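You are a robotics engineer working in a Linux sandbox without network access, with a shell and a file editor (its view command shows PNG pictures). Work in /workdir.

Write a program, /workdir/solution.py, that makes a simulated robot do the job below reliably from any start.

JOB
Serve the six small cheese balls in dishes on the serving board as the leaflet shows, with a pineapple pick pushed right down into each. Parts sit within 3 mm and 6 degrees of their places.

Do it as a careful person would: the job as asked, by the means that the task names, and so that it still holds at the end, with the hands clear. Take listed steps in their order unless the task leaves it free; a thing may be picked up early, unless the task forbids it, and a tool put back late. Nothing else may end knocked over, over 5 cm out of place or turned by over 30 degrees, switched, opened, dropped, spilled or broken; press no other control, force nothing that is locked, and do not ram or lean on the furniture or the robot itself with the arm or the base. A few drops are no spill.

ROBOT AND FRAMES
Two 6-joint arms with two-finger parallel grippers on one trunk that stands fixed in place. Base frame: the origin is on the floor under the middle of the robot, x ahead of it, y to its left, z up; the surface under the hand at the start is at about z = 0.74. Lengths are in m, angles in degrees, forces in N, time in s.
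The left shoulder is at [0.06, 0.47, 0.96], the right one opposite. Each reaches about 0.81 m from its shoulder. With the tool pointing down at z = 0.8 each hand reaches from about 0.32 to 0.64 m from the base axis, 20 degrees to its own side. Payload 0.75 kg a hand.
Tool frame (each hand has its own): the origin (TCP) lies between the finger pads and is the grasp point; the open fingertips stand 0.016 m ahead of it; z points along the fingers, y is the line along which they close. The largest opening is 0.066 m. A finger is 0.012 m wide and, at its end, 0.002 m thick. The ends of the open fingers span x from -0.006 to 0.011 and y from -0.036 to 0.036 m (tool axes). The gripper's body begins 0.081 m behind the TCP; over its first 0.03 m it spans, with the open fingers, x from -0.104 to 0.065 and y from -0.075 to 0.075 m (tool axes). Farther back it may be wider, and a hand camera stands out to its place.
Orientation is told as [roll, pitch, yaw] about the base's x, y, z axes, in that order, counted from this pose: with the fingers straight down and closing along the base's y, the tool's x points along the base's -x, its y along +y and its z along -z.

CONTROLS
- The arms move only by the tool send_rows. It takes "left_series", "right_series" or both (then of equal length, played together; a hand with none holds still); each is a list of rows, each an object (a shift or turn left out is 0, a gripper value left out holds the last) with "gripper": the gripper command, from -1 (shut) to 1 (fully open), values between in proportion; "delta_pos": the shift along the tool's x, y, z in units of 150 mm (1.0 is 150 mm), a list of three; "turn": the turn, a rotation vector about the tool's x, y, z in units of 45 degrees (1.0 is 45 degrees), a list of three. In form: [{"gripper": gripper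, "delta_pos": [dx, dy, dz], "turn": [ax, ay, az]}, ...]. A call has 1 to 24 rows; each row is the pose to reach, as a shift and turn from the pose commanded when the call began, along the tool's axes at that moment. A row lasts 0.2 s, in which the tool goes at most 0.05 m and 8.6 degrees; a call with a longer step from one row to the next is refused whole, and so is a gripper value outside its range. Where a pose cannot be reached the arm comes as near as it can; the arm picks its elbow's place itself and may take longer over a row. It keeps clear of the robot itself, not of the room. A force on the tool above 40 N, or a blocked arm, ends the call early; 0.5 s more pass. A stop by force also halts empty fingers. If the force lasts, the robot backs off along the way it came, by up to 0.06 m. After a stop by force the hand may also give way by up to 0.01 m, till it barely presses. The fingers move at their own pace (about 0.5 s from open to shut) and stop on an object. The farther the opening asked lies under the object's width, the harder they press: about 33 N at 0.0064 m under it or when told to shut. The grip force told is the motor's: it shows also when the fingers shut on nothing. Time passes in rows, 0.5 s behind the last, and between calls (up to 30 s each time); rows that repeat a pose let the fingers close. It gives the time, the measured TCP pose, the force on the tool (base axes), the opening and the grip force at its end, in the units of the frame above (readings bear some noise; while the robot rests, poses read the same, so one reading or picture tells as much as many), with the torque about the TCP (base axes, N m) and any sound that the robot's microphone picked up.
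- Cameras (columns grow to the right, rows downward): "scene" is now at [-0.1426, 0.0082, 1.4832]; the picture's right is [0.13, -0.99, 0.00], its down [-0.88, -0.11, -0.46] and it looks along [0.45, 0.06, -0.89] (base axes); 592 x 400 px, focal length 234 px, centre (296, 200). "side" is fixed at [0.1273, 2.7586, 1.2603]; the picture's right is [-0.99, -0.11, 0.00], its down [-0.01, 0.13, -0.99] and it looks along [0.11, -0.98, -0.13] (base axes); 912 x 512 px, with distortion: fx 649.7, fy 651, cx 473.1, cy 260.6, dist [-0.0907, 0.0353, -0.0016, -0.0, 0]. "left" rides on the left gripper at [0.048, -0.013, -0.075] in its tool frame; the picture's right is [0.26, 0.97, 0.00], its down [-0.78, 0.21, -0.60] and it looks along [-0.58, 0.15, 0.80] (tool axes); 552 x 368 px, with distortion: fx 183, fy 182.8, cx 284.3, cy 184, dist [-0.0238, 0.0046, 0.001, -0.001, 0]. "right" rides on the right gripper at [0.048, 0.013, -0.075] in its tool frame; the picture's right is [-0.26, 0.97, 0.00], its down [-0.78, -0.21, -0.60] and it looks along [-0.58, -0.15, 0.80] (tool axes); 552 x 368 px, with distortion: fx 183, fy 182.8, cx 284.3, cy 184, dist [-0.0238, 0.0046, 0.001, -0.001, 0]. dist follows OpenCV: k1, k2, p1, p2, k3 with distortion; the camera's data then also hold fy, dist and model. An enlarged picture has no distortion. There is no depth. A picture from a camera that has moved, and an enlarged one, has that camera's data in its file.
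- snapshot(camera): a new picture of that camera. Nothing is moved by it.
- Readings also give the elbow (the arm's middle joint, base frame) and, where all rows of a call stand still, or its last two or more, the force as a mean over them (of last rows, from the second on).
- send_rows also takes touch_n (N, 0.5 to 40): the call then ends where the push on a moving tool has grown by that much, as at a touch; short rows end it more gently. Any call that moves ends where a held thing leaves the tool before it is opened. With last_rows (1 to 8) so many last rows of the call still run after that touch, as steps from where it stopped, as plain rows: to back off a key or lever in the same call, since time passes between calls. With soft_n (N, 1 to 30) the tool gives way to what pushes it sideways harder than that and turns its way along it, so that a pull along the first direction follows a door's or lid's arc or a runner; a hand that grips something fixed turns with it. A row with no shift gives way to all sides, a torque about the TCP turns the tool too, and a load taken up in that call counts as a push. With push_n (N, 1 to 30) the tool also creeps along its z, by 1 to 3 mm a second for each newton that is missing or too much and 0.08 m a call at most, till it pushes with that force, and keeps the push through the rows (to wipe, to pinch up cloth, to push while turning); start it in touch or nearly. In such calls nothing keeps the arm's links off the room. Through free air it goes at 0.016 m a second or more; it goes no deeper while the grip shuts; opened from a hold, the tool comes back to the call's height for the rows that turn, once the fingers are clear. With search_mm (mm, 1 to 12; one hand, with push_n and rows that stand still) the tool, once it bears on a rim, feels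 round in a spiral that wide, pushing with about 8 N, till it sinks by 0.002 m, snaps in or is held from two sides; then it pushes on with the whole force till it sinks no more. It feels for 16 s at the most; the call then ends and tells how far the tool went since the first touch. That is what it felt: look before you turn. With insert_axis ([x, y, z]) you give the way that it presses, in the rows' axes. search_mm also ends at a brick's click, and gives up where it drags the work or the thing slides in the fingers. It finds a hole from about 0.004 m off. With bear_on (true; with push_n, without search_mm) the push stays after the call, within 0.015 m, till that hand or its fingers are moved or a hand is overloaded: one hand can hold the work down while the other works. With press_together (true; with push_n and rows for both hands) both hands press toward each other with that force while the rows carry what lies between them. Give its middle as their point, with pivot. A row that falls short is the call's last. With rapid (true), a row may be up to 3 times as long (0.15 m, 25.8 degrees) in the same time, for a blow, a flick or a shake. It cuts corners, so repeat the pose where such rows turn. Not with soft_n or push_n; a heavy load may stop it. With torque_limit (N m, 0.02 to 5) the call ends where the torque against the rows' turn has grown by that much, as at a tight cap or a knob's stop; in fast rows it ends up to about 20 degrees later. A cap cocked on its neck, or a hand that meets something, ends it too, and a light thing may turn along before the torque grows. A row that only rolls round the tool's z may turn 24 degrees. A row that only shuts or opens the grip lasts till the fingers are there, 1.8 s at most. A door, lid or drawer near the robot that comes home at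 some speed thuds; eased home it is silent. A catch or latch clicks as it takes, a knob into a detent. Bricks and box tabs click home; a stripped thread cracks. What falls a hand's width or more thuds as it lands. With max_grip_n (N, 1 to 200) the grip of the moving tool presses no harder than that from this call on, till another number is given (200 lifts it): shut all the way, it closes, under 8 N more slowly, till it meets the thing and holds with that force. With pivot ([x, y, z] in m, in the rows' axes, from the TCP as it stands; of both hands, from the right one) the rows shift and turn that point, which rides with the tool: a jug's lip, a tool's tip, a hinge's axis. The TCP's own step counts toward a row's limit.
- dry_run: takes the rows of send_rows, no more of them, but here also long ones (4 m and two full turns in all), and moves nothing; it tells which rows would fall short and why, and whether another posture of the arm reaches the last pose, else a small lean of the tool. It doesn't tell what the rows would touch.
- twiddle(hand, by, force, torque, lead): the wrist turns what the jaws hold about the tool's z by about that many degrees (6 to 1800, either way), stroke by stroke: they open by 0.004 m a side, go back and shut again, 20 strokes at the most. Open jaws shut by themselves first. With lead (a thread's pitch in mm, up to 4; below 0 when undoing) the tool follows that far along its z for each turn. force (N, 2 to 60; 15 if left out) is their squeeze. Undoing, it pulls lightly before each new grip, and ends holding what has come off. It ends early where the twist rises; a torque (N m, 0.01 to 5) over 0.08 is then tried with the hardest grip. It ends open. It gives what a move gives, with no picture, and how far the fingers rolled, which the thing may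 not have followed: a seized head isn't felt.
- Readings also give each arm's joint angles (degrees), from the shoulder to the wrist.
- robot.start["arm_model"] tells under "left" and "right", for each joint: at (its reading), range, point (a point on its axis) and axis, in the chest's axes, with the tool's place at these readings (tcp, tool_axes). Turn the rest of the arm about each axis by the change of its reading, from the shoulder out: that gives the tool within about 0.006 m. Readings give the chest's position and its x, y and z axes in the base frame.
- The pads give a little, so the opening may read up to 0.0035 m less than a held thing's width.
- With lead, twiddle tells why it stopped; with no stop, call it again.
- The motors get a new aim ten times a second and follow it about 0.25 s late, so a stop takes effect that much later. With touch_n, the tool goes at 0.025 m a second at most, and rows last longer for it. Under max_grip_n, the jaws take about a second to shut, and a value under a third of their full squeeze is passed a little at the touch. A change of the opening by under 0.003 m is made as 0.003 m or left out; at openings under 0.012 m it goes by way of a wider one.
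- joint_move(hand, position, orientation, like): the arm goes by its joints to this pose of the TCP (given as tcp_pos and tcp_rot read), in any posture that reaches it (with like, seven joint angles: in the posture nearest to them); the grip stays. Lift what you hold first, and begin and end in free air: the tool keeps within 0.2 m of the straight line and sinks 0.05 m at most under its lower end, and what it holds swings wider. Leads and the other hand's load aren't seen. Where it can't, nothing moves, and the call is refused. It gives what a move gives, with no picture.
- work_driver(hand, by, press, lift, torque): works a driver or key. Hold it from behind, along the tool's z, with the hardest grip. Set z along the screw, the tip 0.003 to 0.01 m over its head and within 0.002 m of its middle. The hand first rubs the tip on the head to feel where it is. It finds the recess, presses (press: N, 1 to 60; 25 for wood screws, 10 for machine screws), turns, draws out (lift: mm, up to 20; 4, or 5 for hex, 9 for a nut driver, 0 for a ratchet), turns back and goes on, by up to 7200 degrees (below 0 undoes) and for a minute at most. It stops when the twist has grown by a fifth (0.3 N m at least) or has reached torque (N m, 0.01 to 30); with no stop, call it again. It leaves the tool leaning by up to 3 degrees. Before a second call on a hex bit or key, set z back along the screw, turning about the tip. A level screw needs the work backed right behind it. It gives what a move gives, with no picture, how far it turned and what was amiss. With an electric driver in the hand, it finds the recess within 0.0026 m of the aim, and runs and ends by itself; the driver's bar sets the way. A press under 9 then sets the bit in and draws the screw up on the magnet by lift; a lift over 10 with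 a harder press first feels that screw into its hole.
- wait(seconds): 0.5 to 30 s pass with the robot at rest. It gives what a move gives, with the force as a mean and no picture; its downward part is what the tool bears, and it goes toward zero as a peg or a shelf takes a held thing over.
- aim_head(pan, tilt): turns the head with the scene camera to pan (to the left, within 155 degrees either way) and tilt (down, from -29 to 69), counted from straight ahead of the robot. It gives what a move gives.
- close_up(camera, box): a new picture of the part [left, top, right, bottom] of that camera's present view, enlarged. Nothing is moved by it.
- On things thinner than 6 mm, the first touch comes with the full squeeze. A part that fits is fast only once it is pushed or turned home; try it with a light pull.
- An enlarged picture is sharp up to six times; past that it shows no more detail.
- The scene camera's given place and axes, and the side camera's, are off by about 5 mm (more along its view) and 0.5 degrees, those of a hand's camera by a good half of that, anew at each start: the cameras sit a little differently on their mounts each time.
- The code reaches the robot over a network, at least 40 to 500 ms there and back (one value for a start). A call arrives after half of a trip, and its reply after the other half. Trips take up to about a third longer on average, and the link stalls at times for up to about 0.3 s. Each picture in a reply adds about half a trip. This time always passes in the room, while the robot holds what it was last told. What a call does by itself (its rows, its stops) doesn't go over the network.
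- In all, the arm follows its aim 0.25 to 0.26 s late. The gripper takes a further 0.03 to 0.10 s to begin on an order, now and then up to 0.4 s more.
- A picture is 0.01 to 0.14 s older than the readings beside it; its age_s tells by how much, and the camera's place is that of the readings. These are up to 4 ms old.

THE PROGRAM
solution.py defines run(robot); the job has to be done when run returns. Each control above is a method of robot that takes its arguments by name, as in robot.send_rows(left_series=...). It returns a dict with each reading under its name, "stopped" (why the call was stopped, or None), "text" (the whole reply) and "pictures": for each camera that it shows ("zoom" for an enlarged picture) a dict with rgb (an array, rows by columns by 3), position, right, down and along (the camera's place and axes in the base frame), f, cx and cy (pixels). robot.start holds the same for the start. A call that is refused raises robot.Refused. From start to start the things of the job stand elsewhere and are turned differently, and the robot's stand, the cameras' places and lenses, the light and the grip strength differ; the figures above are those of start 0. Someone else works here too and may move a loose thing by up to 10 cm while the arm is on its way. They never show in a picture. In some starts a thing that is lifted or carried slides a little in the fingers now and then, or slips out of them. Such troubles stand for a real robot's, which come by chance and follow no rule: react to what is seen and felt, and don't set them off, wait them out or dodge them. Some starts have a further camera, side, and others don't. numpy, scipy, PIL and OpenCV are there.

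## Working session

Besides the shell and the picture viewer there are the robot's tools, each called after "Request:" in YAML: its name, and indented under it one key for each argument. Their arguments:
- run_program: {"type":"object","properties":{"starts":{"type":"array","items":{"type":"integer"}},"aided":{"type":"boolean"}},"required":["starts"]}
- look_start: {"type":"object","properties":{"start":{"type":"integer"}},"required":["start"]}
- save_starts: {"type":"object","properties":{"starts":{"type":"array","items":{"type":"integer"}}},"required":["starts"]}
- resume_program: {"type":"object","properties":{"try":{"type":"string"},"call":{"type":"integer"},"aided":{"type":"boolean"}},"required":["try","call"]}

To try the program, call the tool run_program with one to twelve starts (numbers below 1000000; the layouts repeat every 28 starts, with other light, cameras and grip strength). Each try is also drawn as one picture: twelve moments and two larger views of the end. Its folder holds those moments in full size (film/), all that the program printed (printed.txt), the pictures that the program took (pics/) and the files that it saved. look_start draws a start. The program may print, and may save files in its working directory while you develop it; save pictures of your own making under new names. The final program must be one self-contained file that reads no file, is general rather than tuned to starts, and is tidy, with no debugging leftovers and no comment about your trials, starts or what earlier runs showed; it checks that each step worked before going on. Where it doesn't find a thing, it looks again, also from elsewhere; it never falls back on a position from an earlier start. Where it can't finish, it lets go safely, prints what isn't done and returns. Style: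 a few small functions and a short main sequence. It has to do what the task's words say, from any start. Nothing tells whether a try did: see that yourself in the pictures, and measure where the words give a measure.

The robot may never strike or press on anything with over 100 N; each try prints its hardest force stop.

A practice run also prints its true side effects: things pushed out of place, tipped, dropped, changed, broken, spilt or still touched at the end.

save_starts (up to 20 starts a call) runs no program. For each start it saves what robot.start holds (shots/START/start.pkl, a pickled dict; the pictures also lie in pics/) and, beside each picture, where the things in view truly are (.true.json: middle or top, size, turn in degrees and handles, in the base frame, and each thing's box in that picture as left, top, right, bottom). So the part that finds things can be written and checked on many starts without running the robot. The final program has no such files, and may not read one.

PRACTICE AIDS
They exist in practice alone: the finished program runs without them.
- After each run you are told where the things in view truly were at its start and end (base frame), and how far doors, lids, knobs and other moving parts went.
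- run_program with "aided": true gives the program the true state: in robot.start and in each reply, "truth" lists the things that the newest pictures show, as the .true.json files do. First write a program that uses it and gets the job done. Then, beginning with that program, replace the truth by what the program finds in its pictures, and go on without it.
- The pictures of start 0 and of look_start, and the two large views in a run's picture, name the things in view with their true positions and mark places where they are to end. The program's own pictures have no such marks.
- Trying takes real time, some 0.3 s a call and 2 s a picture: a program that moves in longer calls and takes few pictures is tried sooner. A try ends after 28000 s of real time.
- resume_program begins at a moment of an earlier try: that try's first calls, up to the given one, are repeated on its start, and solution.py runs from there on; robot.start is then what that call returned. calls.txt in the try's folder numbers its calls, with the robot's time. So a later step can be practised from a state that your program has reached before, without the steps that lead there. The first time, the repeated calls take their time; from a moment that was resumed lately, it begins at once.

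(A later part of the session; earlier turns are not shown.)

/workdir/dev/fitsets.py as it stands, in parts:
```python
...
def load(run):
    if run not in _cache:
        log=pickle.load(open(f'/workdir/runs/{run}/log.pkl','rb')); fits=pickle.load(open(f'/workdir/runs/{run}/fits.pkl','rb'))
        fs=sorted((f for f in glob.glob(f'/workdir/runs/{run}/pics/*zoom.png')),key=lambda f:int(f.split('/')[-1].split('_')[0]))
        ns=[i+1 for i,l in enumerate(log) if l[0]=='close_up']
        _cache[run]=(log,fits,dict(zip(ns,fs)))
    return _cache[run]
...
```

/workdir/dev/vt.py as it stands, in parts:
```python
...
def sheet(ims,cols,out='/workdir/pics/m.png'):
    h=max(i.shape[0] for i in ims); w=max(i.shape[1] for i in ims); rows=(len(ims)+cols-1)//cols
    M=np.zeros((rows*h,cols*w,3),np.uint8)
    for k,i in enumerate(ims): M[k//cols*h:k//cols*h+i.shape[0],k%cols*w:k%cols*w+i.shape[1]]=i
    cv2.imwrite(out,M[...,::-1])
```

```bash
cd /workdir; sed -n 700,1060p dev/main.py; cat dev/harness.py
```

```text
        """The parts of a kind that show in a view and are not done yet."""
        parts = []
        for fit in spot(view, kind.shape[0], kind.loose, 0.58 if kind is BALL else 0.42):
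            ahead, aside, _ = (fit.place - self.leaflet.place) @ self.leaflet.axes
            name, raised = name_of(view, kind, fit.place), view.at_height(fit.place, kind.seated)
            seat = self.seat_under(raised)
            if not name or ahead > 0 and abs(aside) < 0.22 + 0.2 * ahead:
                continue
            if seat is not None and self.layers[seat] != kind.layer:
                continue
            if seat is not None:
                fit = Fit(self.seat(seat, kind), self.board.axes, fit.quality)
            elif kind is PICK:
                fit = locate(view, PICK.shape, fit, leeway(0.001 * X, 0.001 * Y, turns=[45 * DEGREE * Z]), 0.0005)
            elif np.all(np.abs((raised - self.board.place) @ self.board.axes) < [0.13, 0.085, 1]):
                fit = fit._replace(place=raised)
            quality = fit.quality - 0.25 * sum(norm(fit.place - place) < 0.01 for place in self.mistaken)
            if quality > 0.35:
                parts.append(Part(name, kind, fit.place, fit.axes, quality))
        return parts

    def knows(self, name):
        return self.holder() or any(part.name == name for part in self.parts)

    def survey(self, name, kind):
        """Finds the board and the parts afresh; if none shows, looks with the hands as well."""
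        def add(view):
            for part in self.parts_in(view, kind):
                if all(norm((part.place - other.place)[:2]) > 0.028 for other in self.parts):
                    self.parts.append(part)
            self.parts.sort(key=lambda part: -part.quality)
            return self.knows(name)

        self.parts = []
        self.find_board()
        if not [add(self.head_view(y)) for y in (0.33, -0.28)][-1] and not any(map(add, self.hand_views())):
            self.mistaken = []
            raise Trouble(f"no {name} is found")

    # ------------------------------------------------------------ calibration

    def sight_board(self, arm, yaw, lean, height):
        """Looks at the board from one attitude; gives the joint angles and the board's pose before the camera."""
        toward = (self.board.place - arm.shoulder) * [1, 1, 0]
        axes = attitude(np.arctan2(toward[1], toward[0]) + yaw, lean)
        places = self.board.place + height * Z - np.linspace(0, 0.4, 21)[:, None] * toward
        costs = self.strain(arm, places, np.tile(axes, (len(places), 1, 1))) + np.linspace(0, 6, 21)
        if costs.min() > HOPELESS:
            return None
        arm.travel(places[costs.argmin()], axes, BOARD_TOP + 0.11)
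        view = arm.look()
        lever = self.board.place - view.eye
        swings = [np.r_[np.cross(vector, lever), vector] for vector in 7 * DEGREE * LEVEL]
        fit = locate(view, board_shape(), self.board, np.r_[swings, leeway(*0.012 * LEVEL)], 0.003)
        if fit.quality > 0.35:
            self.handle_votes += handle_vote(view, fit)
            return arm.q, view.axes.T @ (fit.place - view.eye), view.axes.T @ fit.axes

    def calibrate(self, arm):
        self.park(but=arm)
        sightings, fingertips_found = [], False
        for yaw, lean, height in ((0, 25, 0.16), (-50, 20, 0.11), (50, 20, 0.11), (0, 30, 0.07), (-25, 5, 0.08),
                                  (70, 30, 0.08), (-70, 30, 0.08), (25, 10, 0.12), (0, 15, 0.14)):
            sighting = self.sight_board(arm, yaw * DEGREE, lean * DEGREE, height)
            fingertips_found = fingertips_found or arm.find_fingertips()
            if sighting:
                sightings.append(sighting)
                if (arm.learn(sightings, self.board) < 4).sum() >= 6 and fingertips_found:
                    return
        raise Trouble("the pictures of the board do not agree")

    def prepare(self):
        self.park()
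        self.robot.aim_head(pan=0, tilt=50)
        self.lens = View(self.robot.close_up(camera="scene", box=[0, 0, 592, 400])["pictures"]["zoom"])
        self.leaflet = locate(self.lens, [LEAFLET], Fit(np.array([0.67, 0.02, TABLE]), LEVEL),
                              leeway(0.15 * X, 0.1 * Y, turns=[12 * DEGREE * Z]), 0.008)
        for _ in range(5):
            try:
                self.find_board()
                before = self.board
                for arm in self.arms:
                    arm.errors = np.zeros(12)
                    self.calibrate(arm)
                self.find_board()
                if norm(self.board.place - before.place) < 0.002:
                    self.board = self.board if self.handle_votes > 0 else about_face(self.board)
                    return True
            except (Trouble, self.robot.Refused) as trouble:
                print("calibration:", trouble)
        return False

    # ------------------------------------------------------------ measuring from close by

    def held_bodies(self, arm):
        return [body(arm.load.kind, arm.place + arm.axes @ arm.load.place, arm.axes @ arm.load.axes)] if arm.load else []

    def measure_board(self, arm):
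        view = arm.look().without(self.held_bodies(arm), 0.004)
        spread = leeway(0.008 * X, 0.008 * Y, 0.003 * Z, turns=DEGREE * np.diag([0.7, 0.7, 2]))
        dished = self.dished() + [self.seat_under(part.place) for part in self.parts if part.kind is DISH]
        level = Fit(self.board.place * [1, 1, 0] + BOARD_TOP * Z, turn(heading(self.board.axes) * Z))
        fit = locate(view, board_shape(dished), level, spread, 0.0015)
        if fit.quality < 0.3:
            raise Trouble("the board is no longer where it was")
        self.board = fit

    def measure_stack(self, view, seat, count, lifted=0.0005):
        """The seat and the lowest count parts on it, each measured against the one below."""
        stack = [Fit(self.board.place + self.board.axes @ SEATS[seat], self.board.axes)]
        for kind in LAYERS[:count]:
            guess = Fit(stack[-1].place + kind.rise * Z, turn(heading(self.board.axes) * Z))
            above = [body(upper, guess.place + (upper.seated - kind.seated) * Z) for upper in LAYERS[kind.layer + 1:count]]
            clear = view.without(above, 0.003).without([ring(0.0243, stack[-1].place)] * (kind is BALL), 0.0008, False)
            spread = [leeway(0.005 * X, 0.005 * Y, 0.005 * Z, turns=5 * DEGREE * LEVEL[:2]),
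                      leeway(0.006 * X, 0.006 * Y, lifted * Z),
                      leeway(0.002 * X, 0.002 * Y, 0.01 * Z, turns=DEGREE * np.diag([5, 5, 15]))][kind.layer]
            stack.append(locate(clear, kind.shape, guess, spread))
            if stack[-1].quality < 0.3:
                self.absences[seat] += 1
                if self.absences[seat] > 1:
                    self.layers[seat], self.absences[seat] = min(self.layers[seat], kind.layer), 0
                raise Trouble("a part does not show on its seat")
        return stack

    def look_at(self, arm, seat, kind):
        return arm.look(np.r_[self.seat(seat, kind) + sphere(0.03, 40), self.seat(seat, DISH) + sphere(0.036, 40)])

    def measure_seat(self, arm, seat, kind):
        """The stack on a seat, up to the part of this kind."""
        self.measure_board(arm)
        return self.measure_stack(self.look_at(arm, seat, kind), seat, kind.layer + 1)

    def measure_load(self, arm, view):
        """Measures the held part, which may have slid in the fingers."""
        load, (x, y, z) = arm.load, arm.axes.T
        guess = Fit(arm.place + arm.axes @ load.place, arm.axes @ load.axes)
        turns = [] if load.kind is BALL else [12 * DEGREE * y, 3 * DEGREE * np.cross(y, Z)]
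        fit = locate(view, load.kind.shape, guess, leeway(0.007 * x, 0.0015 * y, 0.007 * z, turns=turns))
        if fit.quality < 0.25:
            raise Trouble("the part does not show between the fingers")
        arm.load = load._replace(place=arm.axes.T @ (fit.place - arm.place), axes=arm.axes.T @ fit.axes)
        return fit

    def measure_part(self, arm, part):
        kind = part.kind
        view = arm.look(part.place + sphere(kind.width / 2 + 0.025, 40))
        turns = DEGREE * np.diag([[15, 15, 0.1], [3, 3, 0.1], [3, 3, 45]][kind.layer])
        rough = locate(view, kind.shape[:1], part, leeway(0.016 * X, 0.016 * Y, 0.008 * Z), 0.0015)
        fit = locate(view, kind.shape, rough, leeway(0.003 * X, 0.003 * Y, 0.005 * Z, turns=turns))
        if fit.quality < 0.35 or name_of(view, kind, fit.place) != part.name:
            self.mistaken.append(part.place)
            raise Trouble(f"the {part.name} is not where it was seen")
        return fit

    # ------------------------------------------------------------ handling

    def hover(self, arm, kind, place, axes, lean, height):
        """Brings the hand over a place, in the best posture with this lean."""
        cost, yaw = self.postures(arm, kind, place, axes, [lean])
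        if cost[0] > HOPELESS:
            raise Trouble("the place is out of reach")
        hand = attitude(yaw[0], lean)
        self.park(but=arm)
        arm.travel(place + kind.bite * hand[:, 2] + height * Z, hand, kind.travel)
        return hand

    def grasp(self, arm, part, lean):
        """Measures a part from above and closes the fingers on it; gives it, last, with the stack under it."""
        kind, seat = part.kind, self.seat_under(part.place)
        hand = self.hover(arm, kind, part.place, part.axes, lean, 0.06)
        arm.grip(kind.opening)
        stack = [self.measure_part(arm, part)] if seat is None or kind is DISH else self.measure_seat(arm, seat, kind)
        seen = stack[-1]
        if kind is PICK:
            hand = turn(twist(hand @ DOWN, seen.axes) * Z) @ hand
        tips = seen.place + kind.bite * hand[:, 2]
        if seat is not None:
            tips[2] = max(tips[2], seen.place[2] + kind.floor - kind.seated + 0.005 * abs(np.sin(lean)))
        arm.go(tips + (kind.top + 0.014) * Z, hand, within=0.002)
        arm.go(tips, hand, within=0.0012, tries=3, pace=0.012)
        arm.grip(0.001, max_grip_n=kind.squeeze)
        if abs(arm.width - kind.width + 0.0005) > 0.003:
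            raise Trouble(f"the fingers missed the {part.name}")
        centred = seen.place - arm.axes[:, 1] * ((seen.place - arm.place) @ arm.axes[:, 1])
        return stack[:-1] + [Fit(centred, turn(heading(arm.axes @ DOWN) * Z))]

    def take(self, arm, part, lean):
        held = self.grasp(arm, part, lean)[-1]
        self.parts = [other for other in self.parts if other is not part]
        arm.load = part._replace(place=arm.axes.T @ (held.place - arm.place), axes=arm.axes.T @ held.axes)
        arm.lean, arm.source = lean, (arm.place, arm.axes)
        arm.rise(arm.place[2] + part.kind.foot + 0.01)

    def aim(self, arm, seat):
        """Holds the load upright and square over a seat; gives it, last, with the stack under it."""
        kind = arm.load.kind
        hand = self.hover(arm, kind, self.seat(seat, kind), self.board.axes, arm.lean, kind.travel - kind.seated + 0.005)
        self.measure_board(arm)
        goal = self.seat(seat, kind)
        for _ in range(3):
            arm.go(goal + 0.04 * Z - hand @ arm.load.place, hand)
            view = arm.look(np.r_[goal + sphere(0.036, 40) - 0.015 * kind.layer * Z, arm.place + sphere(0.033, 40)])
            held = self.measure_load(arm, view)
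            spin = uprighting(held.axes) + (kind is PICK) * twist(held.axes, self.board.axes) * Z
            if norm(spin) < 3 * DEGREE:
                break
            hand = turn(spin) @ arm.axes
        return self.measure_stack(view.without(self.held_bodies(arm)), seat, kind.layer) + [held]

    def put(self, arm, seat, final):
        """Lowers the held part onto a seat; a pick is pushed home only on its final one."""
        part, (*stack, held) = arm.load, self.aim(arm, seat)
        kind, hand, offset = part.kind, arm.axes, held.place - arm.place
        home = home_of(kind, stack)
        mouth = np.r_[stack[-1].place[:2], home[2]] if kind is PICK else home
        start = mouth + (kind.entry - kind.foot) * Z + kind.foot * held.axes[:, 2] - offset
        arm.go(start, hand, within=0.0016 if kind is BALL else 0.0011, tries=5, pace=0.012)
        if kind is PICK:
            arm.step(start - 0.016 * Z, hand, pace=0.006)
            if arm.place[2] > start[2] - 0.011:
                raise Trouble("the pick misses the hole")
            arm.load = None
        if final:
            self.finish(arm, kind, seat, stack, home - offset, hand)
        else:
            arm.go(mouth - offset + 0.002 * Z, hand, within=0.0015, pace=0.006)
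        arm.let_go(kind.release)
        self.parts.insert(0, part._replace(place=self.seat(seat, kind), axes=self.board.axes))

    def push_home(self, arm, seat, tips, hand):
        """Pushes the pick in the fingers down, harder and harder, until it snaps into the ball."""
        arm.go(tips + 0.002 * Z, hand, within=0.0012, tries=2, pace=0.006)
        for force in (3, 6, 10, 15, 20, 25):
            if seat in self.snapped or arm.place[2] < tips[2] - 0.004:
                break
            if 2 * force > PICK.squeeze:
                arm.grip(0.001, max_grip_n=2 * force)
            arm.press(tips + 0.001 * Z, hand, force)
        arm.step(tips + 0.001 * Z, hand, pace=0.006)

    def finish(self, arm, kind, seat, stack, tips, hand):
        """Brings the part in the fingers home; its ball is centred by a last look from there."""
        if kind is PICK and seat not in self.snapped:
            self.push_home(arm, seat, tips, hand)
        lowest = DISH.floor + 0.005 * norm(hand[:2, 2])
        arm.go(np.r_[tips[:2], max(tips[2] + 0.001, lowest)], hand, within=0.0014, pace=0.006)
        for _ in range(3 * (kind is not DISH)):
            view = self.look_at(arm, seat, kind).without([body(PICK, self.seat(seat, PICK))] * (kind is PICK), 0.004)
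            _, dish, ball = self.measure_stack(view, seat, 2, lifted=0.004)
            miss = home_of(BALL, stack[:2]) - stack[1].place + dish.place - ball.place + 0.0007 * Z
            if norm(miss * [1, 1, 0.7]) < 0.0012:
                break
            arm.go(arm.place + miss, hand, within=0.0008, tries=3, pace=0.006)

    def adjust(self, arm, part, lean, seat):
        """Sets a ball or a pick right without lifting it off its seat."""
        *stack, held = self.grasp(arm, part, lean)
        spin = turn((part.kind is PICK) * twist(held.axes, self.board.axes) * Z)
        tips = home_of(part.kind, stack) - spin @ (held.place - arm.place)
        self.finish(arm, part.kind, seat, stack, tips, spin @ arm.axes)
        arm.let_go(part.kind.release)

    def put_back(self, arm):
        """Returns the held part to where it was taken from."""
        kind, (place, axes) = arm.load.kind, arm.source
        self.park(but=arm)
        arm.travel(place + 0.03 * Z, axes, kind.travel)
        arm.go(place + 0.028 * Z, axes, within=0.001)
        arm.step(place + 0.002 * Z, axes, pace=0.006)
        arm.let_go(kind.opening)
        self.parts = []

    def check(self, arm, seat, kind):
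        """Measures the part on a seat, and counts it as done if it sits well."""
        *stack, part = self.measure_seat(arm, seat, kind)
        aside = max(norm((part.place - fit.place)[:2]) for fit in stack[:2])
        high = part.place[2] - stack[-1].place[2] - kind.rise
        tilt = max(norm(uprighting(part.axes)), abs(twist(part.axes, self.board.axes)))
        misfit = max(aside / (0.0045 if kind is DISH else 0.003), high / 0.004, tilt / (6 * DEGREE))
        self.checks[seat, kind.layer] += 1
        tries = self.checks[seat, kind.layer]
        if misfit < min(0.6 + 0.1 * tries, 1) and (kind is not PICK or seat in self.snapped or tries > 2):
            self.layers[seat], self.troubles, self.absences[seat] = self.layers[seat] + 1, 0, 0
            self.parts = [other for other in self.parts if self.seat_under(other.place) != seat]
        return misfit

    def recover(self):
        """Gets the hands clear after a trouble; a part that keeps giving trouble is put back."""
        self.troubles, self.parts = self.troubles + 1, []
        for arm in self.arms:
            if arm.load and self.troubles % 3 == 0:
                self.put_back(arm)
            elif not arm.load and not arm.parked:
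                arm.let_go(arm.width + 0.007)
        self.park()

    def next_step(self):
        """The first step of the leaflet that is not done, with its open seats."""
        for name, kind, seats in STEPS:
            waiting = [seat for seat in seats if self.layers[seat] == kind.layer]
            if waiting:
                return name, kind, waiting

    def advance(self, name, kind, waiting):
        """Makes one move toward finishing a step."""
        if self.holder() and self.holder().load.name != name:
            self.put_back(self.holder())
        if not self.parts or not self.knows(name):
            self.survey(name, kind)
        arm, part, lean, seat, goal = self.choose(name, kind, waiting)
        if not arm.load and kind is not DISH and self.seat_under(part.place) == seat:
            self.adjust(arm, part, lean, seat)
        else:
            if not arm.load:
                self.take(arm, part, lean)
            self.put(arm, seat, seat == goal)
        if seat == goal:
            self.check(arm, seat, kind)

    def serve(self):
        for _ in range(MOST_MOVES):
            step = self.next_step()
            if not step or self.troubles > MOST_TROUBLES:
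                return
            try:
                self.advance(*step)
            except (Trouble, self.robot.Refused) as trouble:
                print(f"{step[0]}: {trouble}")
                with suppress(Trouble, self.robot.Refused):
                    self.recover()

    def leave(self):
        """Ends with empty hands, out of the way."""
        if self.holder():
            with suppress(Trouble, self.robot.Refused):
                self.put_back(self.holder())
        with suppress(Trouble, self.robot.Refused):
            self.park()


def run(robot):
    job = Job(robot)
    if job.prepare():
        job.serve()
    job.leave()
    step = job.next_step()
    print(f"Not done: {step[0]} on {len(step[2])} seats, and what follows." if step else "All six are served.")
"""dev only: logs calls, fits and truth comparisons"""
import sys,pickle,time,os,traceback
import numpy as np, cv2
np.set_printoptions(suppress=True,precision=1,linewidth=170)
import main as M
class Rec:
    def __init__(s,robot): s._r=robot; s.start=dict(robot.start); s.Refused=robot.Refused; s.log=[]; s.truth=robot.start.get('truth'); s.t=0
    def __getattr__(s,n):
        def f(**k):
            r=getattr(s._r,n)(**k); s.log.append((n,k,{a:b for a,b in r.items() if a!='pictures'}))
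            if 'pictures' in r and r['pictures'] and 'truth' in r: s.truth=r['truth']
            s.t=r.get('time',s.t)
            if r.get('stopped'): print('   STOPPED',len(s.log),r['text'][:400].replace('\n',' | '))
            else:
                for line in r.get('text','').split('\n'):
                    if any(w in line.lower() for w in ('short','sound','heard','thud','slid','slip')): print('   TEXT',len(s.log),line[:200])
            return r
        return f
def overlay(view,items):
    im=np.clip(view.rgb*(0.65+0.35*view.clear[...,None]),0,255).astype(np.uint8)
    for shape,fit in items:
        P=view.trace(shape,fit.place,fit.axes,200 if len(shape)>3 else 50)[0]
        for u in view.pixels(P):
            if abs(u).max()<1e4: cv2.circle(im,(int(u[0]*16),int(u[1]*16)),12,(0,255,255),-1,cv2.LINE_AA,4)
    return im
def label(shape):
    if len(shape)>3: return 'board'
    for n in ('RIM','COAT','CHERRY','LEAFLET','RECESS','HOLE'):
        if np.array_equal(shape[0].cloud,getattr(M,n).cloud): return n.lower()+('+' if len(shape)>1 else '')
    return 'fingers'
TRUE={'rim':('dish',0.009),'coat':('ball',-0.002),'cherry':('pineapple',-0.0075),'board':('board',0.009)}
def restore(r,st):
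    """a Job in a saved state"""
    for side,a in zip(M.SHOULDERS,st['arms']):
        v=a['lens']; r.start.setdefault('pictures',{})
        r.start['pictures']=dict(r.start['pictures'] or {}); r.start['pictures'][side]=dict(rgb=v.rgb,position=v.eye,right=v.axes[:,0],down=v.axes[:,1],along=v.axes[:,2],f=v.f,cx=v.centre[0]+.5,cy=v.centre[1]+.5)
    if 'left_tcp_pos' not in r.start: r.start.update({k:v for k,v in r.wait(seconds=0.5).items() if k!='pictures'})
    job=M.Job(r); job.__dict__.update(st['job'])
    for arm,a in zip(job.arms,st['arms']): arm.__dict__.update(a); arm.note(r.start)
    return job
def run(robot,patch=None,main=None):
    sys.stdout=open('out.txt','w',buffering=1); os.makedirs('fits',exist_ok=True)
    r=Rec(robot); t0=time.time(); quiet=[0]; saved=[]
    locate=M.locate; views={}
    def loc(view,shape,guess,spread,*grain,**kw):
        f=locate(view,shape,guess,spread,*grain,**kw)
        if quiet[0]: return f
        n=len(r.log); name=label(shape); err=''
        key=TRUE.get(name.rstrip('+'))
        if r.truth and key:
            T=[(np.array(t['centre'])+key[1]*M.Z-(0.03*np.array([np.cos(np.radians(t['yaw'])),np.sin(np.radians(t['yaw'])),0]) if name=='board' else 0),t) for t in r.truth if key[0] in t['name']]
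            if T: p,t=min(T,key=lambda a:M.norm(a[0]-f.place)); err='| true %s err %s tilt %s yaw %s'%(p*1000,(f.place-p)*1000,t['tilt'],t['yaw'])
        print('   %d %s q%.2f d%s turn%s %s'%(n,name,f.quality,(f.place-guess.place)*1000,np.degrees(M.turn_of(f.axes@guess.axes.T)),err))
        views.setdefault(n,[]).append((shape,f)); cv2.imwrite('fits/%04d.jpg'%n,overlay(view,views[n])[...,::-1])
        saved.append((n,name,view.eye,view.axes,guess.place,guess.axes,spread,grain,tuple(f)))
        return f
    M.locate=loc
    def hush(owner,name):
        g=getattr(owner,name)
        def f(*a,**k):
            quiet[0]+=1
            try: return g(*a,**k)
            finally: quiet[0]-=1
        setattr(owner,name,f)
    hush(M,'find_board'); hush(M.Job,'parts_in')
    def after(owner,name,show):
        g=getattr(owner,name)
        def f(*a,**k):
            o=g(*a,**k); print('[%d %.0fs %.0fs] %s'%(len(r.log),r.t,time.time()-t0,name),show(o,*a)); return o
        setattr(owner,name,f)
    after(M.Job,'find_board',lambda o,j:(j.board.place*1000,round(np.degrees(M.heading(j.board.axes)),1),round(float(j.board.quality),2)))
    after(M.Job,'survey',lambda o,j,*a:' '.join('%s(%d,%d,%d,%d)'%(p.name[:5],*p.place*1000,np.degrees(M.heading(p.axes))) for p in j.parts))
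    after(M.Job,'choose',lambda o,j,*a:'%s %s %s lean %d seat %d goal %d'%(o[0].side,o[1].name,o[1].place*1000,round(np.degrees(o[2])),o[3],o[4]))
    after(M.Job,'check',lambda o,j,*a:'misfit %.2f %s'%(o,j.layers))
    after(M.Arm,'learn',lambda o,a,*b:(a.side,o,np.degrees(a.errors[:9]),a.errors[9:]*1000))
    grip=M.Arm.grip
    def g(a,w,**k):
        grip(a,w,**k); print('   %d grip %.1f -> %.1f at %s q %s'%(len(r.log),w*1000,a.width*1000,a.place*1000,np.degrees(a.q).round()))
    M.Arm.grip=g
    go=M.Arm.go
    def g2(a,place,axes,within=0.003,*b,**k):
        n=len(r.log)
        try: return go(a,place,axes,within,*b,**k)
        finally:
            if within<0.002 or len(r.log)-n>3: print('   %d go x%d miss %s'%(len(r.log),len(r.log)-n,(a.place-place)*1000))
    M.Arm.go=g2
    if patch: patch(M,r)
    try: (main or M.run)(r)
    except Exception: traceback.print_exc(file=sys.stdout)
    finally:
        print('END calls',len(r.log),'sim',r.t,'real',round(time.time()-t0))
        pickle.dump(r.log,open('log.pkl','wb')); pickle.dump(saved,open('fits.pkl','wb'))
```

```bash
cd /workdir; cat dev/fitsets.py dev/t7.py dev/t9.py dev/t12.py dev/t13.py; cat dev/brief.sh dev/seg.sh dev/fin.py; ls runs | tail -30; nproc; free -g
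```

```text
from vt import *
import main as M
_cache={}
def load(run):
    if run not in _cache:
        log=pickle.load(open(f'/workdir/runs/{run}/log.pkl','rb')); fits=pickle.load(open(f'/workdir/runs/{run}/fits.pkl','rb'))
        fs=sorted((f for f in glob.glob(f'/workdir/runs/{run}/pics/*zoom.png')),key=lambda f:int(f.split('/')[-1].split('_')[0]))
        ns=[i+1 for i,l in enumerate(log) if l[0]=='close_up']
        _cache[run]=(log,fits,dict(zip(ns,fs)))
    return _cache[run]
def view(run,n):
    log,fits,files=load(run); f=[x for x in fits if x[0]==n][0]
    v=M.View(pic(files[n])); v.eye,v.axes=f[2],f[3]; return v
def truth(run,n,key,near):
    T=[t for t in load(run)[0][n-1][2]['truth'] if key in t['name']]
    return min(T,key=lambda t:M.norm(np.array(t['centre'])-near))
from fitsets import *
import re,sys
np.set_printoptions(suppress=True,precision=2,linewidth=170)
cases=[]
for run in ['019_start2','019_start5','019_start8']:
    log,fits,files=load(run)
    checks={int(m[1]) for m in re.finditer(r'\[(\d+) \S+ \S+\] check misfit (\S+)',open(f'/workdir/runs/{run}/out.txt').read())}
    board=None; by={}
    for f in fits:
        if f[1]=='board': board=f[-1]
        by.setdefault(f[0],[]).append((f,board))
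    for n in sorted(checks):
        F={f[1]:f for f,b in by[n]}
        if 'coat+' in F: cases.append((run,n,M.Fit(*by[n][0][1]),F,view(run,n)))
class J(M.Job):
    def __init__(s): s.absences=M.Counter(); s.layers=[0]*6
def trial(label):
    E=[];Q=[];PK=[]
    for run,n,b,F,v in cases:
        j=J(); j.board=b; k=M.norm(b.place+M.SEATS@b.axes.T-F['rim'][-1][0],axis=1).argmin()
        st=j.measure_stack(v,k,3 if 'cherry+' in F else 2)
        td,tl=(np.array(truth(run,n,key,st[1].place)['centre']) for key in ('dish','ball'))
        fw=-v.axes[:2,1]/M.norm(v.axes[:2,1]); B=np.array([fw,[-fw[1],fw[0]]])
        E.append(np.r_[B@((st[2].place-st[1].place)-(tl-td))[:2],(st[2].place-st[1].place)[2],(st[1].place-st[0].place)[2]]*1e3); Q.append(st[2].quality)
        if len(st)>3: PK.append(np.r_[B@((st[3].place-st[1].place)-(tl-td))[:2],(st[3].place-st[1].place)[2]]*1e3)
    print(label,'ball',np.mean(E,0),np.std(E,0),'q',np.mean(Q).round(3),'pick',np.mean(PK,0),np.std(PK,0))
if __name__=='__main__':
  trial('base')
  B0,P0=M.BALL,M.PICK
  for rise,hz,r in ((0.0048,0.018,0.0185),(0.0048,0.0175,0.0185),(0.0044,0.0178,0.0185),(0.0048,0.0175,0.0182),(0.004,0.0185,0.0185)):
    M.COAT=M.Piece(M.sphere(r),above=-0.01); M.HOLE=M.Piece(M.ring(0.0043,hz*M.Z),(0,0,1))
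    M.BALL=B0._replace(rise=rise,seated=0.769+rise,shape=[M.COAT,M.HOLE]); M.PICK=P0._replace(rise=0.0285-rise); M.LAYERS[1:]=[M.BALL,M.PICK]
    trial((rise,hz,r))
from fitsets import *
import os
np.set_printoptions(suppress=True,precision=1,linewidth=200)
runs=sorted(r for r in os.listdir('/workdir/runs') if r[:3] in('019','020'))
cases=[]
for run in runs:
    log,fits,files=load(run); prev=-9
    for f in fits:
        if f[1]=='cherry+' and len(f[6])==5 and abs(np.linalg.norm(f[6][1][:3])-0.0015)<1e-5:
            first=f[0]-prev>5 and f[0] not in (520,657,694+999); prev=f[0]
            if not first: continue
            A=np.array([r[:3]/np.linalg.norm(r[:3]) for r in f[6][:3]]).T
            v=view(run,f[0]); place=f[4]+0.003*A[:,2]
            v=v.without([place+p.cloud@A.T for p in M.fingers(0.0175,0.075)])
            cases.append((run,f[0],v,M.Fit(f[4],f[5]),f[6],A))
def trial(label,shape,spread=lambda s:s):
    R=[]
    for run,n,v,g,s,A in cases:
        f=M.locate(v,shape,g,spread(s)); R.append((np.degrees(M.turn_of(f.axes@g.axes.T))@A[:,1],f.quality,*(A.T@(f.place-g.place)*1e3)))
    R=np.array(R); bad=np.array(['19'==c[0][-2:] for c in cases])
    print(label,'others: mean',R[~bad].mean(0).round(2),'std',R[~bad].std(0).round(2),'max tilt',np.abs(R[~bad,0]).max().round(1),'minq',R[:,1].min().round(2),'\n    19:',R[bad,0],(R[bad,1]*100).round())
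    return R
if __name__=='__main__':
    print(len(cases))
    trial('base',M.PICK.shape)
    trial('fixed',M.PICK.shape,lambda s:s[:3])
    trial('tint.85',[M.CHERRY._replace(tint=(0.85,-1,0)),M.CUBE])
    trial('tint1',[M.CHERRY._replace(tint=(1,-1,0.3)),M.CUBE])
from fitsets import *
import os,re
np.set_printoptions(suppress=True,precision=2,linewidth=200)
def hole(view,place):
    toward=(view.eye-place)/M.norm(view.eye-place); ups=M.sphere(1,4000); ups=ups[ups@toward>0.35]
    aside=np.cross(ups,toward+0.01); aside/=M.norm(aside,axis=1,keepdims=True)
    frames=np.stack([aside,np.cross(ups,aside),ups],1)
    rim=M.HOLE.cloud[::3]; points=place+rim@frames; tangents=(0.01*np.cross(M.Z,rim))@frames
    s1=view.support(points,tangents,np.array([0,0,1.0]),1.5); s2=view.support(points,-tangents,np.array([0,0,1.0]),1.5)
    inner=place+np.r_[rim*[.7,.7,1],rim[::2]*[.3,.3,1]]@frames
    logs=np.log(M.sample(view.rgb,view.pixels(inner))+20)
    grey=np.sort(logs[...,2]-logs[...,:2].max(-1),axis=1)[:,:18].mean(1)
    return ups,grey-np.median(grey),s1,s2,toward
rows=[]
for run in sorted(r for r in os.listdir('/workdir/runs') if r[:3] in('019','020') and r!='019_start19'):
    log,fits,files=load(run); txt=open(f'/workdir/runs/{run}/out.txt').read()
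    checks={int(m[1]) for m in re.finditer(r'\[(\d+) \S+ \S+\] check misfit',txt)}
    by={}
    for f in fits: by.setdefault(f[0],{})[f[1]]=f
    for n,F in by.items():
        if 'coat+' in F and 'cherry+' not in F and ('coat' in F or n in checks) and F['coat+'][-1][2]>0.35:
            v=view(run,n); p=F['coat+'][-1][0]; t=truth(run,n,'ball',p)
            rows.append((run[9:],n,t['name'][:3],t['tilt'],hole(v,p)))
for label,fn in (('grey',lambda g,a,b:g),('s1',lambda g,a,b:a),('s2',lambda g,a,b:b),('min(g,.45)+s1/2',lambda g,a,b:np.minimum(g,.45)+a/2),('min(g,.45)+s2/2',lambda g,a,b:np.minimum(g,.45)+b/2)):
  print(label)
  for name in ('pec','chi','pap'):
    A=[]
    for r in rows:
        if r[2]!=name: continue
        ups,g,a,b,tw=r[4]; s=fn(g,a,b); far=ups[:,2]<np.cos(np.radians(28 if r[3]<20 else 0))
        A.append((r[3],np.degrees(np.arccos(ups[s.argmax(),2])),s.max(),s[far].max()))
    A=np.array(A); U=A[A[:,0]<20]
    print('  ',name,'tilt',np.sort(U[:,1])[-3:],'best',np.sort(U[:,2])[[0,1,2,len(U)//2]],'other',np.sort(A[:,3])[[len(A)//2,-3,-2,-1]])
from fitsets import *
ims=[]
for run,n in [('020_start13',333),('020_start19',302),('020_start19',327),('020_start19',750),('020_start19',786),('020_start19',818),('020_start20',324),('020_start9',219),('020_start26',362),('020_start26',238),('019_start2',249),('019_start8',282)]:
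    f=[f for f in load(run)[1] if f[0]==n and f[1]=='coat+'][-1]; v=view(run,n); p=f[-1][0]; c=v.pixels(p); r=0.024*v.f/v.depth(p)
    im=cv2.getRectSubPix(v.rgb,(int(2*r),int(2*r)),tuple(map(float,c))); im=cv2.resize(im,(300,300)).astype(np.uint8)
    cv2.putText(im,'%s %d t%d'%(run[9:],n,truth(run,n,'ball',p)['tilt']),(4,14),0,0.5,(0,0,255),1); ims.append(im)
sheet(ims,6)
#!/bin/bash
# brief view of a run
grep -v -E '^   [0-9]+ (board|rim|coat|cherry|go|grip|fingers|leaflet)|learn|find_board|TEXT.*snap' runs/$1/out.txt | sed -E -e 's/STOPPED ([0-9]+).*/STOPPED \1/' -e 's/ [0-9]+s [0-9]+s\]/]/' -e 's/\.[0-9]? +/ /g' -e 's/check misfit/m/' -e 's/choose //' -e 's/ \[[0-9, ]{16}\]//' | cut -c1-200 | awk '/\] m /{printf " %s\n",$0; next} /lean/{printf "%s",$0; next} {print "\n* "$0}' | grep -v '^$'
#!/bin/bash
awk -v a=$2 -v b=$3 '{n=$1; gsub(/\[/,"",n); if (n=="STOPPED"||n=="TEXT") n=$2; if (n+0>0) cur=n+0; if (cur>=a && cur<=b) print}' runs/$1/out.txt | sed -E -e 's/  +/ /g' -e 's/\[ /[/g' -e 's/(STOPPED [0-9]+).*/\1/' | cut -c1-150
"""final errors from the report of the true places (works for aided runs via log, and unaided via text on stdin)"""
import pickle,numpy as np,sys,re
sys.path.insert(0,'/workdir/dev'); import main as M
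def report(tag,T):
    b=[t for t in T if 'board' in t['name']][0]; D=[t for t in T if 'dish' in t['name']]
    R=M.turn(np.radians(b['yaw'])*M.Z); S=(np.array(b['centre'])+(M.SEATS-0.03*M.X)@R.T)[:,:2]; out=[]
    for k,s in enumerate(S):
        near=lambda key:min((t for t in T if key in t['name']),key=lambda t:M.norm(t['centre'][:2]-s))
        d,l,p=near('dish'),near('ball'),near('pineapple'); e=lambda a,c:M.norm(np.array(a['centre'][:2])-c)*1e3
        txt='%s d%.1f b%.1f/%.1f'%(l['name'][:3],e(d,s),e(l,s),e(l,d['centre'][:2]))
        if e(p,s)<20: txt+=' p z%d y%+d'%(round(p['centre'][2]*1e3),(p['yaw']-b['yaw']+45)%90-45)
        if abs(d['centre'][2]-.76)>.0011 or abs(l['centre'][2]-.775)>.0011: txt+=' Z!'
        out.append(txt)
    print(tag,' | '.join(out))
for run in sys.argv[1:]:
    L=pickle.load(open(f'/workdir/runs/{run}/log.pkl','rb')); T=[r['truth'] for a,k,r in L if r.get('truth')][-1]
    try: report(run,T)
    except Exception as e: print(run,e)
006_start2
006_start5
007_start0
008_start0
009_start0
009_start2
010_start2
011_start2
012_start2
013_start110
013_start35
013_start37
013_start48
013_start69
013_start89
014_start2
015_start2
016_start2
017_start2
018_start2
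019_start19
019_start2
019_start5
019_start8
020_start13
020_start19
020_start20
020_start26
020_start7
020_start9
2
               total        used        free      shared  buff/cache   available
Mem:               3           0           3           0           0           3
Swap:              0           0           0
```

```bash
cd /workdir; ls runs/020_start19 | head -20; ls runs/020_start19/film | head -20; ls runs/020_start19/pics | tail -5; python3 - <<'E'
import pickle
L=pickle.load(open('runs/020_start19/log.pkl','rb'))
T=[r['truth'] for a,k,r in L if r.get('truth')][-1]
for t in T: print({k:v for k,v in t.items() if k in('name','centre','size','tilt','yaw')})
E
```

```text
calls.txt
film
film.png
fits
fits.pkl
log.pkl
out.txt
pics
printed.txt
solution.py
00_0s.png
01_56s.png
02_114s.png
03_243s.png
04_391s.png
05_607s.png
06_838s.png
07_1037s.png
08_1279s.png
09_1752s.png
10_2156s.png
11_2554s.png
985_zoom.png
989_zoom.json
989_zoom.png
994_zoom.json
994_zoom.png
{'name': 'serving board', 'centre': [0.353, 0.037, 0.749], 'size': [0.31, 0.16, 0.018], 'yaw': 6.0, 'tilt': 0}
{'name': 'tasting dish', 'centre': [0.328, -0.005, 0.76], 'size': [0.055, 0.055, 0.018], 'yaw': -151.0, 'tilt': 0}
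{'name': 'pecan cheese ball', 'centre': [0.25, -0.011, 0.775], 'size': [0.037, 0.037, 0.032], 'yaw': -118.0, 'tilt': 180}
{'name': 'tasting dish', 'centre': [0.405, 0.004, 0.76], 'size': [0.055, 0.055, 0.018], 'yaw': -142.0, 'tilt': 0}
{'name': 'chive cheese ball', 'centre': [0.398, 0.081, 0.775], 'size': [0.037, 0.037, 0.032], 'yaw': -124.0, 'tilt': 0}
{'name': 'tasting dish', 'centre': [0.398, 0.081, 0.76], 'size': [0.055, 0.055, 0.018], 'yaw': -133.0, 'tilt': 0}
{'name': 'paprika cheese ball', 'centre': [0.244, 0.063, 0.775], 'size': [0.037, 0.037, 0.032], 'yaw': -30.0, 'tilt': 0}
{'name': 'tasting dish', 'centre': [0.243, 0.063, 0.76], 'size': [0.055, 0.055, 0.018], 'yaw': 30.0, 'tilt': 0}
{'name': 'paprika cheese ball', 'centre': [0.406, 0.005, 0.775], 'size': [0.037, 0.037, 0.032], 'yaw': -136.0, 'tilt': 0}
{'name': 'tasting dish', 'centre': [0.32, 0.07, 0.76], 'size': [0.055, 0.055, 0.018], 'yaw': 180.0, 'tilt': 0}
{'name': 'pecan cheese ball', 'centre': [0.321, 0.069, 0.775], 'size': [0.037, 0.037, 0.032], 'yaw': -113.0, 'tilt': 0}
{'name': 'tasting dish', 'centre': [0.251, -0.013, 0.76], 'size': [0.055, 0.055, 0.018], 'yaw': -51.0, 'tilt': 0}
{'name': 'chive cheese ball', 'centre': [0.331, -0.004, 0.775], 'size': [0.037, 0.037, 0.032], 'yaw': -98.0, 'tilt': 0}
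{'name': 'pineapple pick', 'centre': [0.296, -0.024, 0.767], 'size': [0.018, 0.018, 0.061], 'yaw': 24.0, 'tilt': 90}
{'name': 'pineapple pick', 'centre': [0.406, 0.005, 0.805], 'size': [0.018, 0.018, 0.061], 'yaw': 7.0, 'tilt': 0}
{'name': 'pineapple pick', 'centre': [0.244, 0.063, 0.805], 'size': [0.018, 0.018, 0.061], 'yaw': -83.0, 'tilt': 0}
```

View /workdir/start0/pics/000_scene.png

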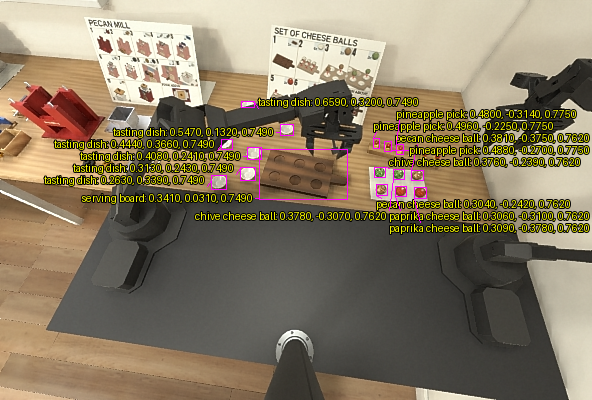

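```bash
cd /workdir; cat dev/vt.py; dev/seg.sh 020_start19 880 1000 | head -70; python3 - <<'E'
import pickle
L=pickle.load(open('runs/020_start19/log.pkl','rb'))
print([(i+1,k['camera']) for i,(a,k,r) in enumerate(L) if a=='close_up' and i>840])
E
```

```text
import sys,glob,json,pickle,time
sys.path.insert(0,'/workdir/dev')
import numpy as np, cv2
np.set_printoptions(suppress=True,precision=2,linewidth=170)
def pic(path):
    c=json.load(open(path[:-4]+'.json')); c['rgb']=cv2.imread(path)[:,:,::-1].copy(); return c
def draw(view,items,scale=2):
    im=cv2.resize(np.clip(view.rgb*(0.6+0.4*view.clear[...,None]),0,255).astype(np.uint8),None,fx=scale,fy=scale,interpolation=cv2.INTER_CUBIC)
    for shape,fit in items:
        P=view.trace(shape,fit.place,fit.axes,160 if len(shape)>3 else 60)[0]
        for u in (view.pixels(P)+.5)*scale-.5:
            if abs(u).max()<1e4: cv2.circle(im,(int(u[0]*16),int(u[1]*16)),14,(0,255,255),-1,cv2.LINE_AA,4)
    return im
def sheet(ims,cols,out='/workdir/pics/m.png'):
    h=max(i.shape[0] for i in ims); w=max(i.shape[1] for i in ims); rows=(len(ims)+cols-1)//cols
    M=np.zeros((rows*h,cols*w,3),np.uint8)
    for k,i in enumerate(ims): M[k//cols*h:k//cols*h+i.shape[0],k%cols*w:k%cols*w+i.shape[1]]=i
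    cv2.imwrite(out,M[...,::-1])
[882 1856s 2537s] find_board (array([318.8, 46.1, 758. ]), np.float64(6.5), 0.79)
pick: no pick is found
 911 grip 55.4 -> 55.4 at [501.2 -249. 969.5] q [27. -55. 61. -4. 78. 15.]
[915 1956s 2643s] find_board (array([318.6, 46.1, 758. ]), np.float64(6.5), 0.8)
pick: no pick is found
 944 grip 62.4 -> 62.4 at [500.4 -250.7 970.2] q [27. -56. 61. -4. 78. 15.]
[948 2056s 2743s] find_board (array([318.8, 46.1, 758. ]), np.float64(6.5), 0.8)
pick: no pick is found
 977 grip 69.4 -> 66.0 at [500.4 -249.2 969.9] q [27. -56. 61. -4. 78. 15.]
[981 2156s 2845s] find_board (array([318.6, 46.1, 758. ]), np.float64(6.5), 0.8)
pick: no pick is found
[(843, 'left'), (844, 'left'), (849, 'scene'), (850, 'scene'), (851, 'scene'), (853, 'left'), (857, 'right'), (862, 'left'), (868, 'right'), (873, 'left'), (877, 'right'), (882, 'scene'), (883, 'scene'), (884, 'scene'), (886, 'left'), (890, 'right'), (895, 'left'), (901, 'right'), (906, 'left'), (910, 'right'), (915, 'scene'), (916, 'scene'), (917, 'scene'), (919, 'left'), (923, 'right'), (928, 'left'), (934, 'right'), (939, 'left'), (943, 'right'), (948, 'scene'), (949, 'scene'), (950, 'scene'), (952, 'left'), (956, 'right'), (961, 'left'), (967, 'right'), (972, 'left'), (976, 'right'), (981, 'scene'), (982, 'scene'), (983, 'scene'), (985, 'left'), (989, 'right'), (994, 'left'), (1000, 'right'), (1005, 'left'), (1009, 'right'), (1014, 'scene'), (1015, 'scene'), (1016, 'scene'), (1018, 'left'), (1022, 'right'), (1027, 'left'), (1033, 'right'), (1038, 'left'), (1042, 'right'), (1047, 'scene'), (1048, 'scene'), (1049, 'scene'), (1051, 'left'), (1055, 'right'), (1060, 'left'), (1066, 'right'), (1071, 'left'), (1075, 'right'), (1080, 'scene'), (1081, 'scene'), (1082, 'scene'), (1084, 'left'), (1088, 'right'), (1093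, 'left'), (1099, 'right'), (1104, 'left'), (1108, 'right')]
```

```bash
cd /workdir; cat > dev/t14.py <<'E'
from fitsets import *
run='020_start19'
log,fits,files=load(run)
ims=[cv2.imread(files[n])[...,::-1] for n in (882,884,895,901)]
sheet(ims,2)
for n in (882,884,895,901):
    print(n,[(t['centre'],t['tilt'],t['yaw']) for t in log[n-1][2]['truth'] if 'pine' in t['name']])
E
cd dev; python3 t14.py
```

```text
882 [([0.296, -0.024, 0.767], 90, 24.0), ([0.406, 0.005, 0.805], 0, 7.0), ([0.244, 0.063, 0.805], 0, -83.0)]
884 [([0.296, -0.024, 0.767], 90, 24.0), ([0.406, 0.005, 0.805], 0, 7.0), ([0.244, 0.063, 0.805], 0, -83.0)]
895 [([0.296, -0.024, 0.767], 90, 24.0), ([0.406, 0.005, 0.805], 0, 7.0), ([0.244, 0.063, 0.805], 0, -83.0)]
901 [([0.296, -0.024, 0.767], 90, 24.0), ([0.406, 0.005, 0.805], 0, 7.0), ([0.244, 0.063, 0.805], 0, -83.0)]
```

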